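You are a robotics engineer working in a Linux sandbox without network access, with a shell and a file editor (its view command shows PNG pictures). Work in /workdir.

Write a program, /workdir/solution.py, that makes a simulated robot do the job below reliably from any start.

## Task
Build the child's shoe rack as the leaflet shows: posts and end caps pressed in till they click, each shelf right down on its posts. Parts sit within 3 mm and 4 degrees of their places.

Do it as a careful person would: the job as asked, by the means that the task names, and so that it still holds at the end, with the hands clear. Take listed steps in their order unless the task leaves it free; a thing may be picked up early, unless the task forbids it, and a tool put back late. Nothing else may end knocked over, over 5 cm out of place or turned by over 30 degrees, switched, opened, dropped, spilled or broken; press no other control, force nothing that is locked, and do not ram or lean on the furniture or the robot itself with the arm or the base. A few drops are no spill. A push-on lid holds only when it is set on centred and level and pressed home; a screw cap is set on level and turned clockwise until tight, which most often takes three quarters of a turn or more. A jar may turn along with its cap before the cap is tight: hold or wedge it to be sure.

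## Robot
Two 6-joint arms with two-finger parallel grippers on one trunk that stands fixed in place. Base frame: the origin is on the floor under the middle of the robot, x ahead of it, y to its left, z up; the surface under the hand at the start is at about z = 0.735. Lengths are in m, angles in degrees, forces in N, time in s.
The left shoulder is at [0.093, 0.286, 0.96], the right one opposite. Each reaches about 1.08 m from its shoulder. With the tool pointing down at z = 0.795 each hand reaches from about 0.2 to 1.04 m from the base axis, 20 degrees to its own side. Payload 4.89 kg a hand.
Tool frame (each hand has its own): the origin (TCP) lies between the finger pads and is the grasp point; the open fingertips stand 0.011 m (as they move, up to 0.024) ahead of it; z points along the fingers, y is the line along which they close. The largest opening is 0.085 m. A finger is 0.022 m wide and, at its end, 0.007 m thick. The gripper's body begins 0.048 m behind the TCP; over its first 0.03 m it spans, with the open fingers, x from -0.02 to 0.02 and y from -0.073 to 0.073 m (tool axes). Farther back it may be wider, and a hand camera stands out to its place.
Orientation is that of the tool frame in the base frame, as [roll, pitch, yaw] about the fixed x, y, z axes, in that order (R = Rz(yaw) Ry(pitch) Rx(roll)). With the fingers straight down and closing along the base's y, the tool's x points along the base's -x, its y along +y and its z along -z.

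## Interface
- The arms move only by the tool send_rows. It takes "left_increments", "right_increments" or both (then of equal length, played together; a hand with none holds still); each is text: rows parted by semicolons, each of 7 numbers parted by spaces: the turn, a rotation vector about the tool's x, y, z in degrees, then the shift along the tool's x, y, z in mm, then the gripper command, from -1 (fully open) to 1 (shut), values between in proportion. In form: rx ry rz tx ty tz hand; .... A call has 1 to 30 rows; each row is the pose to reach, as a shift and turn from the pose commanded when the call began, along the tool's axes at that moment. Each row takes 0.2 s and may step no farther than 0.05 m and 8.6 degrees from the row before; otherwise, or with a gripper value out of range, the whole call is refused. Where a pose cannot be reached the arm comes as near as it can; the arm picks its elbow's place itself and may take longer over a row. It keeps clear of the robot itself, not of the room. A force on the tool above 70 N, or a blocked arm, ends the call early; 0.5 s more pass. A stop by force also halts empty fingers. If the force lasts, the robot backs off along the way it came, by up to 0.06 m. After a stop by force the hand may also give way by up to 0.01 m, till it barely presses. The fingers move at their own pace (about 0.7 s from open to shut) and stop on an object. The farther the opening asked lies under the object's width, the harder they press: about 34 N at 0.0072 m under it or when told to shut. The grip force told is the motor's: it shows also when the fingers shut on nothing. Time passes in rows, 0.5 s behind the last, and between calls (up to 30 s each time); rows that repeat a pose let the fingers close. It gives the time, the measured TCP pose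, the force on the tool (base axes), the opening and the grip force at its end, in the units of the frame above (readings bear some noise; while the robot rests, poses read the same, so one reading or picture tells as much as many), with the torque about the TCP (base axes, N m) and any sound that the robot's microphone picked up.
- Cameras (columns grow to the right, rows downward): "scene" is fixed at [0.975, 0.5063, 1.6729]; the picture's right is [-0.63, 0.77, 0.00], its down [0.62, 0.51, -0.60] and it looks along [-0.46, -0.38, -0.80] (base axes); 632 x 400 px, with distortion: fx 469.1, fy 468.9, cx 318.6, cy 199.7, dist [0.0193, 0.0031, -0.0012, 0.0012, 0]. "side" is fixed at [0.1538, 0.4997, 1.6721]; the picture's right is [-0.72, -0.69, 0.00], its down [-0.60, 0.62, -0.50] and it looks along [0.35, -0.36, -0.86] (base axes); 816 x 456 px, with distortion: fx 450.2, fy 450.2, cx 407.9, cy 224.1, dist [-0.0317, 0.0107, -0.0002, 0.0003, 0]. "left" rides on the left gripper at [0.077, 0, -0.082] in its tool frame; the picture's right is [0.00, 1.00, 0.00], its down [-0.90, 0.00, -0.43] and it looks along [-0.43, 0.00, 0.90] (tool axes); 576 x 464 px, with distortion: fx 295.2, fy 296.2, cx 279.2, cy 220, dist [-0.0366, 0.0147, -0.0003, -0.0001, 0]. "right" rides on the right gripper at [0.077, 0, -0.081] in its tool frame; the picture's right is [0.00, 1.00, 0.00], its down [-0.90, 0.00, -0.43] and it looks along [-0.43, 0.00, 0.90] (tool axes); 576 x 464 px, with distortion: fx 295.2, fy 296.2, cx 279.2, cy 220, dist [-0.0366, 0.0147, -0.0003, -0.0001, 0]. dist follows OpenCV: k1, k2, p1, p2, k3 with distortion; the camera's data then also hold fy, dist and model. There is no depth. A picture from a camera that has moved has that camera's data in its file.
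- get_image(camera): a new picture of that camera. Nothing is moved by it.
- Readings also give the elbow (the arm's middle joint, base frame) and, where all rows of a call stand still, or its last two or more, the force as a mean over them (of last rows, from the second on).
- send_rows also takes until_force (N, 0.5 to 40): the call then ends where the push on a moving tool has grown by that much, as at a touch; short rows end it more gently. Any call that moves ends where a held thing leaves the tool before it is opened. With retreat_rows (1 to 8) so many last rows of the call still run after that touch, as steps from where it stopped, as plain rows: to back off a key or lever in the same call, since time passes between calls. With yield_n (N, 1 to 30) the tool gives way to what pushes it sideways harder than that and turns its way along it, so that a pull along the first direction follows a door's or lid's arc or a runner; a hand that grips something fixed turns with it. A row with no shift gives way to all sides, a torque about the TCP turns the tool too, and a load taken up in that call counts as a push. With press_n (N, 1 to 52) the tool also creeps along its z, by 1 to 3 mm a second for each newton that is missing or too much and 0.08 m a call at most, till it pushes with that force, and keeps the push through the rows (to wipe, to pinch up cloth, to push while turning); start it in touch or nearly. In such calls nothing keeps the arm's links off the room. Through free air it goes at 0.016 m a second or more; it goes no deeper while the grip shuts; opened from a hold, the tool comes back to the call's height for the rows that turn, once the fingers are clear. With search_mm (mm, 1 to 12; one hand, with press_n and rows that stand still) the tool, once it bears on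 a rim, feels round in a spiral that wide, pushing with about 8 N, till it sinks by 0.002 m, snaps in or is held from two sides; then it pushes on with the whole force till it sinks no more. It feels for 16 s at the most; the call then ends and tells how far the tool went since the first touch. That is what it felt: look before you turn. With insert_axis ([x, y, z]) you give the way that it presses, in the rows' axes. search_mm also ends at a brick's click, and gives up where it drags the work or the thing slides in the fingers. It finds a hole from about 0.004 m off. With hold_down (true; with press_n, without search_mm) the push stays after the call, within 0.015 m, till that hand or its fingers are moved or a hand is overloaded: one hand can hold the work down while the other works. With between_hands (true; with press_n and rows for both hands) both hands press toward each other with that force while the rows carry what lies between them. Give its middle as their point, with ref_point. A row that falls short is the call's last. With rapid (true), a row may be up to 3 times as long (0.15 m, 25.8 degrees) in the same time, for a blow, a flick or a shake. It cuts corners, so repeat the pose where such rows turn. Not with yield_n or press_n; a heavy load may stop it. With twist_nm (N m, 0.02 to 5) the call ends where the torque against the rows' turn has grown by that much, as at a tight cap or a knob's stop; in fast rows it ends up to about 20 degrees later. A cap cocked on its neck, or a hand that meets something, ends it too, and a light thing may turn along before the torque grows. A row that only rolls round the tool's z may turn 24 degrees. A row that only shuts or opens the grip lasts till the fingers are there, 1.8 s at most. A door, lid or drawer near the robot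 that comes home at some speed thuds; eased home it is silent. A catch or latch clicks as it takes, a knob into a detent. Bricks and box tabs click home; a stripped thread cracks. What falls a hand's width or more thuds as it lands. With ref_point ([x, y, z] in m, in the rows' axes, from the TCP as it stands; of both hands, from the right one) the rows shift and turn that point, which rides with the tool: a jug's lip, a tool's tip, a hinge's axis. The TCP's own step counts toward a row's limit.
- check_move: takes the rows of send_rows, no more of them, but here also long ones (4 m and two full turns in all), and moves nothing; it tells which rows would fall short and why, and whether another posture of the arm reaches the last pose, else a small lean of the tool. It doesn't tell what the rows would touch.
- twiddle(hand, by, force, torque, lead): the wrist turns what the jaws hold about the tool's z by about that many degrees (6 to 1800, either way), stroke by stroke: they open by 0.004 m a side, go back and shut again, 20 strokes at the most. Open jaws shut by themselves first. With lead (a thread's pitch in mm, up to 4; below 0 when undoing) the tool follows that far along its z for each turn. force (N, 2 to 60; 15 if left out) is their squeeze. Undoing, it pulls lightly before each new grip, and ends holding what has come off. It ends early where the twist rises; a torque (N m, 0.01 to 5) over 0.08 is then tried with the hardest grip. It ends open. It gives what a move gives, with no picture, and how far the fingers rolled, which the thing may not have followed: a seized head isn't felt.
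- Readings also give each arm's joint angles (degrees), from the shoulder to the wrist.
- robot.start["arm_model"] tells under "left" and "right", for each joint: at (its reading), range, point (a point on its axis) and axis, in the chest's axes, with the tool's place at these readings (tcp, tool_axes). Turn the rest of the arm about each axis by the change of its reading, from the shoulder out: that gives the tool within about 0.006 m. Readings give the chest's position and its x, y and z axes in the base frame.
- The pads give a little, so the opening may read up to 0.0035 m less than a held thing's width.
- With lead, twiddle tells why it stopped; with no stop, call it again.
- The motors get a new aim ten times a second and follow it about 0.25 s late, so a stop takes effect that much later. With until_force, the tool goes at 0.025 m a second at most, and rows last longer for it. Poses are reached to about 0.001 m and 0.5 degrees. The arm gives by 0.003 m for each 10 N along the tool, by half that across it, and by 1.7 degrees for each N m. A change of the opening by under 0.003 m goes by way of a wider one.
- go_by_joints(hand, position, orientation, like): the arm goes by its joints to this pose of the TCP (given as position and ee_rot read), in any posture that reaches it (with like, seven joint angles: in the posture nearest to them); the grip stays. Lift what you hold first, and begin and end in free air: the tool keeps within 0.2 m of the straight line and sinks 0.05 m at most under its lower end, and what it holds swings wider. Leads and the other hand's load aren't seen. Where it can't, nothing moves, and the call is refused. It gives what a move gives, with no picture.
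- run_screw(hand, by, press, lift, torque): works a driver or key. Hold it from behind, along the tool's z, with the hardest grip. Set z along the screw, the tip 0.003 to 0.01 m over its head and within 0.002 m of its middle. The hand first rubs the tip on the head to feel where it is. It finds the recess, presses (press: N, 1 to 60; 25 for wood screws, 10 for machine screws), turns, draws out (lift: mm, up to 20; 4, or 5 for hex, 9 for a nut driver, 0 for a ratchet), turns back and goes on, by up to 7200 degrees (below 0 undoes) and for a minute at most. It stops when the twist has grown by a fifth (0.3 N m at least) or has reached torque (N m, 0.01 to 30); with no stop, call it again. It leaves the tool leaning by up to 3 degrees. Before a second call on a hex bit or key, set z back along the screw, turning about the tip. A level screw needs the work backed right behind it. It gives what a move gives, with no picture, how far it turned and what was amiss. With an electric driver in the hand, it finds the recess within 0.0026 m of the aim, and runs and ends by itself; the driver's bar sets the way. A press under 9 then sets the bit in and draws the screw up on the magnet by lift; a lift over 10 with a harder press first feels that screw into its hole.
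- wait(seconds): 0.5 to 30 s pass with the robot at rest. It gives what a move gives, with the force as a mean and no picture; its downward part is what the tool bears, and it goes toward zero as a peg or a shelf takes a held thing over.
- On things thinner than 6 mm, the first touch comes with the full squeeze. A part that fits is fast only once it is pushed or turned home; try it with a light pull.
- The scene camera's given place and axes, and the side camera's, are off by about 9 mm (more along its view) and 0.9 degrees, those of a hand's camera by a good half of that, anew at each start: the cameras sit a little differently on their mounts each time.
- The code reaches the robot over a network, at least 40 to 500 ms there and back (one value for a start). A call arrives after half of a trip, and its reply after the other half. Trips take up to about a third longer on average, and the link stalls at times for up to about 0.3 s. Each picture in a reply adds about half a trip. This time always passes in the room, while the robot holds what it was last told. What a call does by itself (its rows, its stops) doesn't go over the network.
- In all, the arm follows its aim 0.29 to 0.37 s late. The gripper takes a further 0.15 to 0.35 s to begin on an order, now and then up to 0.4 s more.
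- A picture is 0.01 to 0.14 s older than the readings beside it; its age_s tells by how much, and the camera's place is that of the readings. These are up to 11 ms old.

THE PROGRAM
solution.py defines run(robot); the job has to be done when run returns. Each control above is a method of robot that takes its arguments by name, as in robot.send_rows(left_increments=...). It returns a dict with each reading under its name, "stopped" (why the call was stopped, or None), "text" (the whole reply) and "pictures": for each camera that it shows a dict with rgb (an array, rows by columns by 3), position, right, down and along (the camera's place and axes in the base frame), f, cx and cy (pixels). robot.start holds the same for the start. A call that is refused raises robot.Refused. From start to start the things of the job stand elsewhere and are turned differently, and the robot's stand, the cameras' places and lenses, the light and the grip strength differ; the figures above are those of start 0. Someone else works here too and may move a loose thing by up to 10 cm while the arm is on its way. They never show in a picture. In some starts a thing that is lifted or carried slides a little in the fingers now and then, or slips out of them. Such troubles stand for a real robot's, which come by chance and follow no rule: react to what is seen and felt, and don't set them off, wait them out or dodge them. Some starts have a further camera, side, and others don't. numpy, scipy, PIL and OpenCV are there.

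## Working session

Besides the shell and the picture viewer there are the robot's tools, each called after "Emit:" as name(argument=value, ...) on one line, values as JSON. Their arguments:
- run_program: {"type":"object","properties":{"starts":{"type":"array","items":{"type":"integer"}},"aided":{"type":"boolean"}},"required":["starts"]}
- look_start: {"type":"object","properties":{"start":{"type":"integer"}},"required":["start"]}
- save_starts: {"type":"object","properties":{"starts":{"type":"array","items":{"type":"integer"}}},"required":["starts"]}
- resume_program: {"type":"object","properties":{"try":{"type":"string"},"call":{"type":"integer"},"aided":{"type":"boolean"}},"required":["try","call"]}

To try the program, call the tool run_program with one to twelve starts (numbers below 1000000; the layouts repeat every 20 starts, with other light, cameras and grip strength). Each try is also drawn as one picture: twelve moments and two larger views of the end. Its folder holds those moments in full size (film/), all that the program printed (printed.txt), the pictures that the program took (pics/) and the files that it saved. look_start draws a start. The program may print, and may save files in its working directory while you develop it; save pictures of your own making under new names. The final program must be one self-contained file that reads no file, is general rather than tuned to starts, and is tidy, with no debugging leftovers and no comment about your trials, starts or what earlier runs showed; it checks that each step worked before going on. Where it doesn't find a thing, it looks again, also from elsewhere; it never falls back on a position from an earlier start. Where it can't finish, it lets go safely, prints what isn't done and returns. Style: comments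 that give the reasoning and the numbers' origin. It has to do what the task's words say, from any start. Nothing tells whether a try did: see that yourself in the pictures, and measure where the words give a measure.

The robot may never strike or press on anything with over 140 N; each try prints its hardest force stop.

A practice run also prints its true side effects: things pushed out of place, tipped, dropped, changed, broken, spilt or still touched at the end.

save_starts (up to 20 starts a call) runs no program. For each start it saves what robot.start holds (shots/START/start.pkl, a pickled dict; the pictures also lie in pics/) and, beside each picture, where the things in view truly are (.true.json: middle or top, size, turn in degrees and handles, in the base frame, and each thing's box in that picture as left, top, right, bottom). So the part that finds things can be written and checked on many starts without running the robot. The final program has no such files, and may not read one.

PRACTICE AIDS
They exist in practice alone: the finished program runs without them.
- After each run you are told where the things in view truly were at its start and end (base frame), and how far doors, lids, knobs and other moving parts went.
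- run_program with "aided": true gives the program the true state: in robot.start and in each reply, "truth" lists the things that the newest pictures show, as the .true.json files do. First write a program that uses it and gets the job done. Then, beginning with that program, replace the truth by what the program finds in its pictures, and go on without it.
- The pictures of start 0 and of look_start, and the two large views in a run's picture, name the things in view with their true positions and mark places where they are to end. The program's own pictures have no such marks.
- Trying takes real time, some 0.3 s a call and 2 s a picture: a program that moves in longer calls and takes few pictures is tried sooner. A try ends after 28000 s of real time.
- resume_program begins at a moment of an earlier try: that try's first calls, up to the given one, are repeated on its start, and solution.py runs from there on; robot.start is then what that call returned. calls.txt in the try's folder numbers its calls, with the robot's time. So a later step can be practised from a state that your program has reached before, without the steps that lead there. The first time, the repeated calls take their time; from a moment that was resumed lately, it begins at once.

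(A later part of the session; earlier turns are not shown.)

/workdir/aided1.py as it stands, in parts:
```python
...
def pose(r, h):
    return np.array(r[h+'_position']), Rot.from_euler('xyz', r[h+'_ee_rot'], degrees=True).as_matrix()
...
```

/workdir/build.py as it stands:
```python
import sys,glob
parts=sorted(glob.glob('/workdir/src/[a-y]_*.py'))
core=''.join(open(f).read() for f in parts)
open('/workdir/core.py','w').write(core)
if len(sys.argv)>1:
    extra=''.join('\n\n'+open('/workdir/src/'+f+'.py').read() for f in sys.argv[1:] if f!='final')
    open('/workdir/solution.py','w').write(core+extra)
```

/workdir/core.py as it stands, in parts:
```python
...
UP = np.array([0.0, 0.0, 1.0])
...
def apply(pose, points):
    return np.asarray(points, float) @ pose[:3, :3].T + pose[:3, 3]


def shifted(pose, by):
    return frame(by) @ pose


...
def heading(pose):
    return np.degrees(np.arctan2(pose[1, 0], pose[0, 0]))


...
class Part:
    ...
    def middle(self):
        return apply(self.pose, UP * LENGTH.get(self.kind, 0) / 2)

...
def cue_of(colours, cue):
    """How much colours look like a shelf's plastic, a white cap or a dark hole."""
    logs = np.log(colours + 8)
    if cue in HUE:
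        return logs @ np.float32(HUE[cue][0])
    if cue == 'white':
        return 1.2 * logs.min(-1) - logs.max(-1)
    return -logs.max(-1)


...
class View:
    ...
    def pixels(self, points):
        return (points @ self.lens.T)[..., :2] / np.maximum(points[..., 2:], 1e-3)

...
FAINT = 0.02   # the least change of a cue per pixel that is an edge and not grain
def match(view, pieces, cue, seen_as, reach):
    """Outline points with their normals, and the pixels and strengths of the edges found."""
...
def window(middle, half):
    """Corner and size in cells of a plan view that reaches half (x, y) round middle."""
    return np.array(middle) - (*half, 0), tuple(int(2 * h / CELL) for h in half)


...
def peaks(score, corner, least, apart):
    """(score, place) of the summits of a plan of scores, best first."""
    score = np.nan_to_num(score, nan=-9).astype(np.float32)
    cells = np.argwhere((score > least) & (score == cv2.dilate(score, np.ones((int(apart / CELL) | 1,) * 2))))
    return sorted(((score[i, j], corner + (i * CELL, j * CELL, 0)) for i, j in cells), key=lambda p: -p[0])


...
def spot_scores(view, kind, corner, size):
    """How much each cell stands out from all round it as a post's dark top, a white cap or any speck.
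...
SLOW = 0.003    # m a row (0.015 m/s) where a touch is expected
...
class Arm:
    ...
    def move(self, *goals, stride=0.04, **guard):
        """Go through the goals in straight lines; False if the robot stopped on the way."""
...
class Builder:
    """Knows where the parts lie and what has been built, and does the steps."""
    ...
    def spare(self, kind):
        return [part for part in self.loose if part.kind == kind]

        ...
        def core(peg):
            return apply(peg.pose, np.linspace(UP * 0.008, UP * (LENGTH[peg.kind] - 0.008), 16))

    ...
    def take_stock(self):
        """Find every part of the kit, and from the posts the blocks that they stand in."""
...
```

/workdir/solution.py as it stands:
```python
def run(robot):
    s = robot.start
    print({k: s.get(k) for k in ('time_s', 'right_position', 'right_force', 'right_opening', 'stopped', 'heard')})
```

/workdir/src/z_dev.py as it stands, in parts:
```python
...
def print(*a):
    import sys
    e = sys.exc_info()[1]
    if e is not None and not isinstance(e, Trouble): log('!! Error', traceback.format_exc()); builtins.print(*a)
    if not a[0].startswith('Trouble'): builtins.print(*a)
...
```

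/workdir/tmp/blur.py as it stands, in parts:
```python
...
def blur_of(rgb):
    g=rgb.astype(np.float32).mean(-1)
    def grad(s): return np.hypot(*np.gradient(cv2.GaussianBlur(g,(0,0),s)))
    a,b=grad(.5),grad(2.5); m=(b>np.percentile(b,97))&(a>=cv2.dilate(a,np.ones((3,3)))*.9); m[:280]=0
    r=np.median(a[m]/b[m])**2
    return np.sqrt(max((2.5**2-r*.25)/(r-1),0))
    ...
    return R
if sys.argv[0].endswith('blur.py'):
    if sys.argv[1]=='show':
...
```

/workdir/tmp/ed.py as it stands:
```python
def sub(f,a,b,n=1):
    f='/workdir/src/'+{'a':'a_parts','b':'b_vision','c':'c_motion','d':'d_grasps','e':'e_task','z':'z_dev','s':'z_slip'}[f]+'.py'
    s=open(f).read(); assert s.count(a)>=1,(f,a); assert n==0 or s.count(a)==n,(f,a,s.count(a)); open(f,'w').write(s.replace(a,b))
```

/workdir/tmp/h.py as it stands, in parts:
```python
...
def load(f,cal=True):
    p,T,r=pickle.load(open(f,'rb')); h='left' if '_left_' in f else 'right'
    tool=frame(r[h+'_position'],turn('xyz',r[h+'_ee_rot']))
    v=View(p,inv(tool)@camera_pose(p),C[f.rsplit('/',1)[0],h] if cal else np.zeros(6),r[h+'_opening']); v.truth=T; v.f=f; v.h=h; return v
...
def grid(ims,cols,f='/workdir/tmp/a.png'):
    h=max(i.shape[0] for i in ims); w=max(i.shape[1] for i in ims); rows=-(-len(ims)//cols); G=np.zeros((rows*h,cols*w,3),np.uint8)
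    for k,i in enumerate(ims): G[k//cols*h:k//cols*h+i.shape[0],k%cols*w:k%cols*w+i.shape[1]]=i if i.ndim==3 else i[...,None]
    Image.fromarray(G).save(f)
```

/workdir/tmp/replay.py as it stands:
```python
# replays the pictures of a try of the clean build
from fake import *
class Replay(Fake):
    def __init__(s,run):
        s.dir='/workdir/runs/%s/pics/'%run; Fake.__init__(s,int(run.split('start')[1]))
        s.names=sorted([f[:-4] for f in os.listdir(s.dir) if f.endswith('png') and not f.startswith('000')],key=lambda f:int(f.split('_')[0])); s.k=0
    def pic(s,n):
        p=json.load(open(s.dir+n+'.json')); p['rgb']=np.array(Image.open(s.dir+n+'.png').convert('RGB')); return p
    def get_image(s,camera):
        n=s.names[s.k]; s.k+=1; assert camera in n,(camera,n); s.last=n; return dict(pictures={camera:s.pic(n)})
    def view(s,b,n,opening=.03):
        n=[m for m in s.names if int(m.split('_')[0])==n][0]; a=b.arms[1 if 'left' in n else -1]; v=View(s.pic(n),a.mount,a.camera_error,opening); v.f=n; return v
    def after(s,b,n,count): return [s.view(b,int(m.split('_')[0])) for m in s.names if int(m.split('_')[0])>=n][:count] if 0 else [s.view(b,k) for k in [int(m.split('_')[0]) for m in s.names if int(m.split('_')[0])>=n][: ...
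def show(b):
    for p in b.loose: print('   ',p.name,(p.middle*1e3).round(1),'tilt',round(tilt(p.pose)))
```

```bash
cd /workdir && cat > tmp/e1.py <<'E'
from ed import sub
sub('e','''        arm.move(*[shifted(hold, shift) for shift in way[:-1][:1]], hold, stride=0.005, until_force=10)
        if arm.pose[2, 3] > hold[2, 3] + 0.003:
''','''        untouched = arm.move(*[shifted(hold, shift) for shift in way[:-1][:1]], hold, stride=0.005, until_force=10)
        if untouched and arm.pose[2, 3] > hold[2, 3] + 0.002:   # the move has merely ended short
            arm.move(hold, stride=SLOW, until_force=10)
        if arm.pose[2, 3] > hold[2, 3] + 0.003:
''')
E
tmp/r tmp/e1.py; python3 build.py final; cat > tmp/t86.py <<'E'
from replay import *
R=Replay('045_start200'); b=Builder(R); b.take_stock()
v=R.view(b,303,.04); logs=np.log(v.rgb+8); med=np.median(logs.max(-1)[v.hidden==0])
for u,w in ((347,240),(347,225),(50,170)): print('light %.2f colour %.2f'%(logs[w,u].max()-med,np.ptp(logs[w,u])))
p=max(b.spare('cap'),key=lambda p:p.middle[1]); corner,size=window(apply(p.pose,UP*.023),(.14,.14))
print([(round(s,2),q*1e3) for s,q in peaks(spot_scores(v,'cap',corner,size),corner,0.05,.02)])
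for n in (307,309,311,313):
    v=R.view(b,n); logs=np.log(v.rgb+8); med=np.median(logs.max(-1)[v.hidden==0])
    sc=spot_scores(v,'cap',corner,size); print(n,[(round(s,2),(q*1e3).round()) for s,q in peaks(sc,corner,0.05,.02)])
E
tmp/r tmp/t86.py | sed 's/np.float32//g; s/array//g'
```

```text
light 0.18 colour 0.17
light -0.42 colour 0.29
light 0.33 colour 0.12
[((0.4), ([497.96, 260.21, 765.51])), ((0.4), ([435.96, 116.21, 765.51]))]
307 [((0.45), ([424., 120., 766.])), ((0.26), ([370., 142., 766.])), ((0.25), ([370., 212., 766.])), ((0.23), ([370., 174., 766.])), ((0.2), ([370., 238., 766.])), ((0.17), ([370., 256., 766.])), ((0.13), ([370., 284., 766.])), ((0.13), ([370., 116., 766.])), ((0.13), ([370., 102., 766.])), ((0.12), ([370.,  82., 766.])), ((0.1), ([372., 330., 766.])), ((0.06), ([516., 290., 766.]))]
309 [((0.47), ([502., 282., 766.]))]
311 [((0.47), ([506., 278., 766.])), ((0.41), ([424., 120., 766.])), ((0.28), ([362., 314., 766.])), ((0.26), ([362., 332., 766.])), ((0.14), ([364., 228., 766.])), ((0.13), ([366., 248., 766.])), ((0.12), ([362., 196., 766.])), ((0.12), ([362., 146., 766.])), ((0.1), ([360., 164., 766.])), ((0.09), ([318.,  88., 766.]))]
313 [((0.46), ([506., 280., 766.])), ((0.44), ([424., 118., 766.])), ((0.25), ([362., 166., 766.])), ((0.24), ([362., 200., 766.])), ((0.24), ([362., 186., 766.])), ((0.19), ([360., 338., 766.])), ((0.18), ([362., 308., 766.])), ((0.17), ([362., 292., 766.])), ((0.16), ([360., 136., 766.])), ((0.15), ([360., 248., 766.])), ((0.15), ([364., 104., 766.])), ((0.15), ([360.,  90., 766.])), ((0.12), ([366., 352., 766.]))]
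```

Emit:
save_starts(starts=[201,202,204,205,206,208,209,210,211])

```text
shots/201: start.pkl, pics/000_scene.true.json, pics/000_right.true.json, pics/000_left.true.json, pics/000_side.true.json
shots/202: start.pkl, pics/000_scene.true.json, pics/000_right.true.json, pics/000_left.true.json, pics/000_side.true.json
shots/204: start.pkl, pics/000_scene.true.json, pics/000_right.true.json, pics/000_left.true.json, pics/000_side.true.json
shots/205: start.pkl, pics/000_scene.true.json, pics/000_right.true.json, pics/000_left.true.json, pics/000_side.true.json
shots/206: start.pkl, pics/000_scene.true.json, pics/000_right.true.json, pics/000_left.true.json, pics/000_side.true.json
shots/208: start.pkl, pics/000_scene.true.json, pics/000_right.true.json, pics/000_left.true.json, pics/000_side.true.json
shots/209: start.pkl, pics/000_scene.true.json, pics/000_right.true.json, pics/000_left.true.json, pics/000_side.true.json
shots/210: start.pkl, pics/000_scene.true.json, pics/000_right.true.json, pics/000_left.true.json, pics/000_side.true.json
shots/211: start.pkl, pics/000_scene.true.json, pics/000_right.true.json, pics/000_left.true.json, pics/000_side.true.json
```

```bash
cd /workdir && python3 -c "
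import json; d=json.load(open('shots/203/pics/000_scene.true.json')); print(type(d), str(d)[:400])"
```

```text
<class 'dict'> {'time_s': 0.0, 'things': [{'name': 'blue rack shelf', 'centre': [0.603, 0.048, 0.761], 'size': [0.27, 0.22, 0.036], 'yaw': -89.0, 'tilt': 0, 'foot_top_z': [0.743, 0.779], 'box': [290, 165, 397, 264]}, {'name': 'yellow rack shelf', 'centre': [0.493, 0.349, 0.761], 'size': [0.27, 0.22, 0.036], 'yaw': -89.0, 'tilt': 0, 'foot_top_z': [0.743, 0.779], 'box': [308, 103, 398, 175]}, {'name': 'red rack sh
```

```bash
cd /workdir && cat > tmp/stock.py <<'E'
# first survey of clean-build tries, as is / blurred / noisier / with colour cast
from replay import *
from blur import blur_of
import core
mode=sys.argv[1]
class Stress(Replay):
    def pic(s,n):
        p=Replay.pic(s,n); h='left' if 'left' in n else 'right'; im=p['rgb'].astype(np.float32); rng=np.random.default_rng(s.k)
        if mode=='blur': im=cv2.GaussianBlur(im,(0,0),np.sqrt(max(1.35**2-blur_of(s.start['pictures'][h]['rgb'])**2,.01)))+rng.normal(0,1.2,im.shape)
        if mode=='dark': im=im*.75+rng.normal(0,2.5,im.shape)
        if mode=='bright': im=im*1.2
        if mode=='warm': im=im*(1.05,1,.94)
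        if mode=='cold': im=im*(.95,1,1.06)
        p['rgb']=im.clip(0,255).astype(np.uint8); return p
_t=core.track; CAL=[]
def tr(s,spread,r):
    x=_t(s,spread,r)
    if len(spread)>6: CAL.append(round(min(h/v for h,v in x[1][::2].tolist() if v>=150),2))
    return x
core.track=tr
AB=Builder.add_best; RT=[]
def ab(s,rated,least):
    n=len(s.loose); AB(s,rated,least); new=s.loose[n:]
    if rated: RT.append('%s+%d %s|%s'%(rated[0][1].kind,len(new),new and '%.2f'%min(r for r,p in rated if p in new),'%.2f'%max([r for r,p in rated if min(norm((p.middle-t['centre'])[:2]) for t in T)>.02]+[0])))
Builder.add_best=ab
for k in sys.argv[2:]:
    run=sorted(glob.glob('runs/*_start%s/pics/006*.png'%k))[0].split('/')[1] if 0 else [r[5:] for r in sorted(glob.glob('runs/*_start'+k))][0]
    T=[t for h in('scene','side') if os.path.exists(f'shots/{k}/pics/000_{h}.true.json') for t in json.load(open(f'shots/{k}/pics/000_{h}.true.json'))['things']]
    R=Stress(run); b=Builder(R); CAL.clear(); RT.clear(); res=''
    try: b.take_stock()
    except (AssertionError,Trouble) as e: res='STOP '+str(e)
    err={kind:max([min(norm(p.middle-t['centre']) for t in T)*1e3 for p in b.spare(kind)]+[0]) for kind in('post','cap')}
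    print(mode,k,R.last,res,'cal',CAL,*RT,'err %.1f %.1f'%(err['post'],err['cap']),'leaf',((inv(b.layout)@b.leaflet)[:2,3]*1e3).round(),round(heading(b.leaflet)),flush=True)
E
cat > tmp/rstock.sh <<'E'
export OMP_NUM_THREADS=1 OPENBLAS_NUM_THREADS=1
tmp/r tmp/stock.py $1 200 201 202 203 204 205 > tmp/o1.txt 2>&1 & tmp/r tmp/stock.py $1 206 207 208 209 210 211 > tmp/o2.txt 2>&1; wait; cat tmp/o1.txt tmp/o2.txt | cut -c1-190
E
sed -i "s/^if sys.argv\[0\].endswith('blur.py')/if sys.argv[0].endswith('\/blur.py')/" tmp/blur.py; time bash tmp/rstock.sh asis; bash tmp/rstock.sh blur
```

```text
asis 200 052_right  cal [0.79, 0.77] post+8 0.80|0.41 cap+4 0.88|0.00 err 2.2 1.3 leaf [173. -52.] 4
asis 201 051_right  cal [0.75, 0.79] post+8 0.71|0.35 cap+4 0.87|0.05 err 2.7 1.8 leaf [181.  68.] 6
asis 202 067_right  cal [0.36, 0.62, 0.82] post+8 0.75|0.30 cap+4 0.84|0.31 err 2.4 0.9 leaf [184. -59.] -8
asis 203 052_right  cal [0.76, 0.57] post+8 0.73|0.47 cap+4 0.84|0.00 err 1.8 1.0 leaf [166. -48.] -1
asis 204 051_right  cal [0.76, 0.83] post+8 0.79|0.44 cap+4 0.83|0.07 err 3.1 1.9 leaf [188. -59.] 14
asis 205 052_right  cal [0.71, 0.71] post+8 0.81|0.37 cap+4 0.74|0.00 err 3.2 2.3 leaf [162.  56.] 2
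asis 206 052_right  cal [0.75, 0.6] post+8 0.81|0.30 cap+4 0.85|0.00 err 1.5 2.2 leaf [186. -63.] 8
asis 207 051_right  cal [0.79, 0.71] post+8 0.83|0.52 cap+4 0.88|0.00 err 3.4 1.4 leaf [145. -84.] 0
asis 208 051_right  cal [0.56, 0.54] post+6 0.66|0.34 post+2 0.61|0.34 cap+4 0.85|0.07 err 4.0 1.6 leaf [141.  40.] -2
asis 209 053_right  cal [0.85, 0.82] post+8 0.77|0.43 cap+4 0.82|0.00 err 1.6 1.5 leaf [191.  13.] -13
asis 210 052_right  cal [0.82, 0.7] post+8 0.76|0.34 cap+4 0.82|0.00 err 1.8 1.2 leaf [172. 104.] 0
asis 211 051_right  cal [0.77, 0.61] post+8 0.67|0.33 cap+4 0.76|0.25 err 1.7 1.4 leaf [188.  77.] -13
blur 200 052_right  cal [0.68, 0.59] post+8 0.74|0.38 cap+4 0.78|0.00 err 3.2 1.0 leaf [173. -52.] 4
blur 201 051_right  cal [0.63, 0.59] post+4 0.67|0.31 post+4 0.56|0.31 cap+4 0.84|0.00 err 2.9 2.0 leaf [181.  67.] 6
blur 202 067_right  cal [0.34, 0.64, 0.66] post+8 0.73|0.29 cap+4 0.86|0.29 err 2.6 0.8 leaf [182. -59.] -7
blur 203 052_right  cal [0.66, 0.61] post+8 0.67|0.46 cap+4 0.85|0.00 err 1.6 1.1 leaf [166. -48.] -1
blur 204 051_right  cal [0.66, 0.57] post+8 0.67|0.26 cap+4 0.84|0.00 err 3.8 2.4 leaf [188. -59.] 14
blur 205 052_right  cal [0.63, 0.6] post+8 0.74|0.29 cap+4 0.81|0.00 err 2.6 1.9 leaf [162.  56.] 2
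blur 206 052_right  cal [0.65, 0.68] post+8 0.72|0.27 cap+4 0.83|0.00 err 1.3 2.7 leaf [187. -63.] 9
blur 207 051_right  cal [0.66, 0.61] post+8 0.76|0.46 cap+4 0.87|0.00 err 2.0 1.5 leaf [145. -84.] 0
blur 208 055_right STOP the hand was stopped on its way cal [0.52, 0.53] post+3 0.67|0.28 post+4 0.50|0.28 cap+4 0.87|0.04 err 5.0 1.7 leaf [-495.  -35.] 0
blur 209 053_right  cal [0.66, 0.63] post+6 0.66|0.29 post+2 0.54|0.29 cap+4 0.82|0.00 err 1.4 2.1 leaf [191.  13.] -13
blur 210 052_right  cal [0.69, 0.58] post+7 0.68|0.27 post+1 0.60|0.36 cap+4 0.76|0.00 err 1.7 1.2 leaf [172. 104.] 0
blur 211 051_right  cal [0.67, 0.53] post+6 0.66|0.39 post+2 0.54|0.28 cap+4 0.78|0.24 err 2.0 1.1 leaf [191.  81.] -13
real	1m22.181s
user	2m22.090s
sys	0m3.109s
```

```bash
cd /workdir; cat > tmp/t87.py <<'E'
from replay import *
import core
R=Replay('045_start208'); b=Builder(R); _t=core.track; ims=[]
def tr(s,spread,r):
    x,t=_t(s,spread,r)
    if len(spread)>6:
        print([(sg[2],int(v),round(h/max(v,1),2)) for sg,(h,v) in zip(s[::2],t[::2].tolist()) if v>=150])
        W=sorted([(h/v,k) for k,(h,v) in enumerate(t.tolist()) if v>=150 and k%2==0])[:2]
        for _,k in W:
            view,pieces,cue,f=s[k]; pts,nr,goal,st=match(view,pieces,cue,f(x),2); px=view.pixels(apply(f(x),pts)); miss=np.sum((goal-px)*nr,1)
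            print(cue,'faint %.2f'%np.mean(st<=FAINT),'zero %.2f'%np.mean(st==0),'miss',np.percentile(miss[st>FAINT],[10,50,90]),'strength',np.percentile(st[st>FAINT],[10,50,90]))
            im=cv2.resize(np.clip(view.rgb,0,255).astype(np.uint8),None,fx=1.3,fy=1.3,interpolation=cv2.INTER_CUBIC)
            for (u,w),m,q in zip((px+.5)*1.3,miss,st): cv2.circle(im,(int(u),int(w)),1,(0,0,0) if q<=FAINT else (0,255,0) if abs(m)<1 else (255,0,255),-1)
            ims.append(im)
    return x,t
core.track=tr
b.take_stock(); grid(ims,2)
E
tmp/r tmp/t87.py
```

```text
[('blue', 596, 0.81), ('yellow', 655, 0.81), ('blue', 715, 0.94), ('yellow', 395, 0.74), ('blue', 586, 0.9), ('yellow', 416, 0.83), ('red', 340, 0.56), ('blue', 621, 0.87), ('red', 267, 0.67), ('blue', 625, 0.92), ('yellow', 455, 0.87), ('red', 444, 0.58)]
red faint 0.36 zero 0.34 miss [-2.09 -0.16  0.34] strength [0.07 0.15 0.2 ]
red faint 0.34 zero 0.30 miss [-0.46 -0.04  0.51] strength [0.05 0.14 0.19]
[('blue', 614, 0.87), ('red', 600, 0.9), ('blue', 690, 0.95), ('red', 400, 0.81), ('blue', 546, 0.9), ('yellow', 432, 0.76), ('red', 412, 0.82), ('blue', 599, 0.91), ('yellow', 281, 0.54), ('blue', 591, 0.88), ('yellow', 512, 0.74), ('red', 436, 0.85)]
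yellow faint 0.38 zero 0.17 miss [-0.98  0.46  0.87] strength [0.07 0.17 0.22]
yellow faint 0.21 zero 0.21 miss [-0.3   0.28  0.86] strength [0.13 0.16 0.21]
```

View /workdir/tmp/a.png

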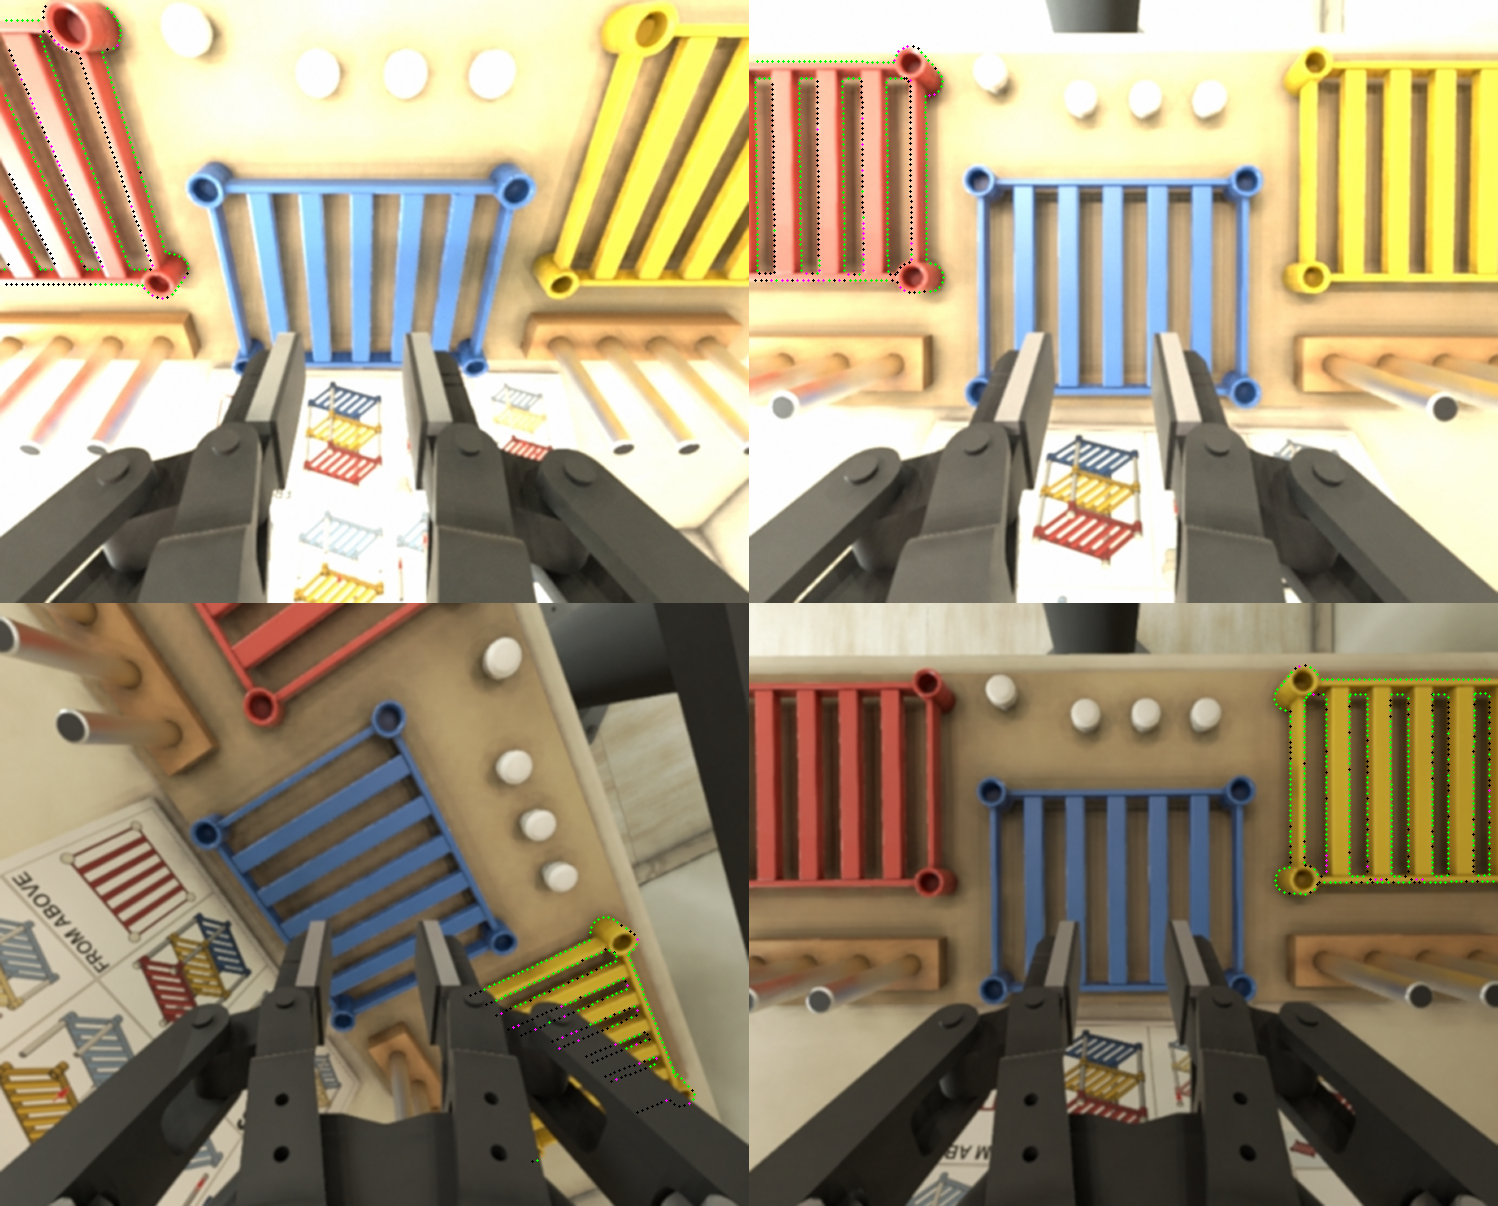

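```bash
cd /workdir && wc -l src/[a-e]_*.py
```

```text
  221 src/a_parts.py
  467 src/b_vision.py
  217 src/c_motion.py
   89 src/d_grasps.py
  887 src/e_task.py
 1881 total
```

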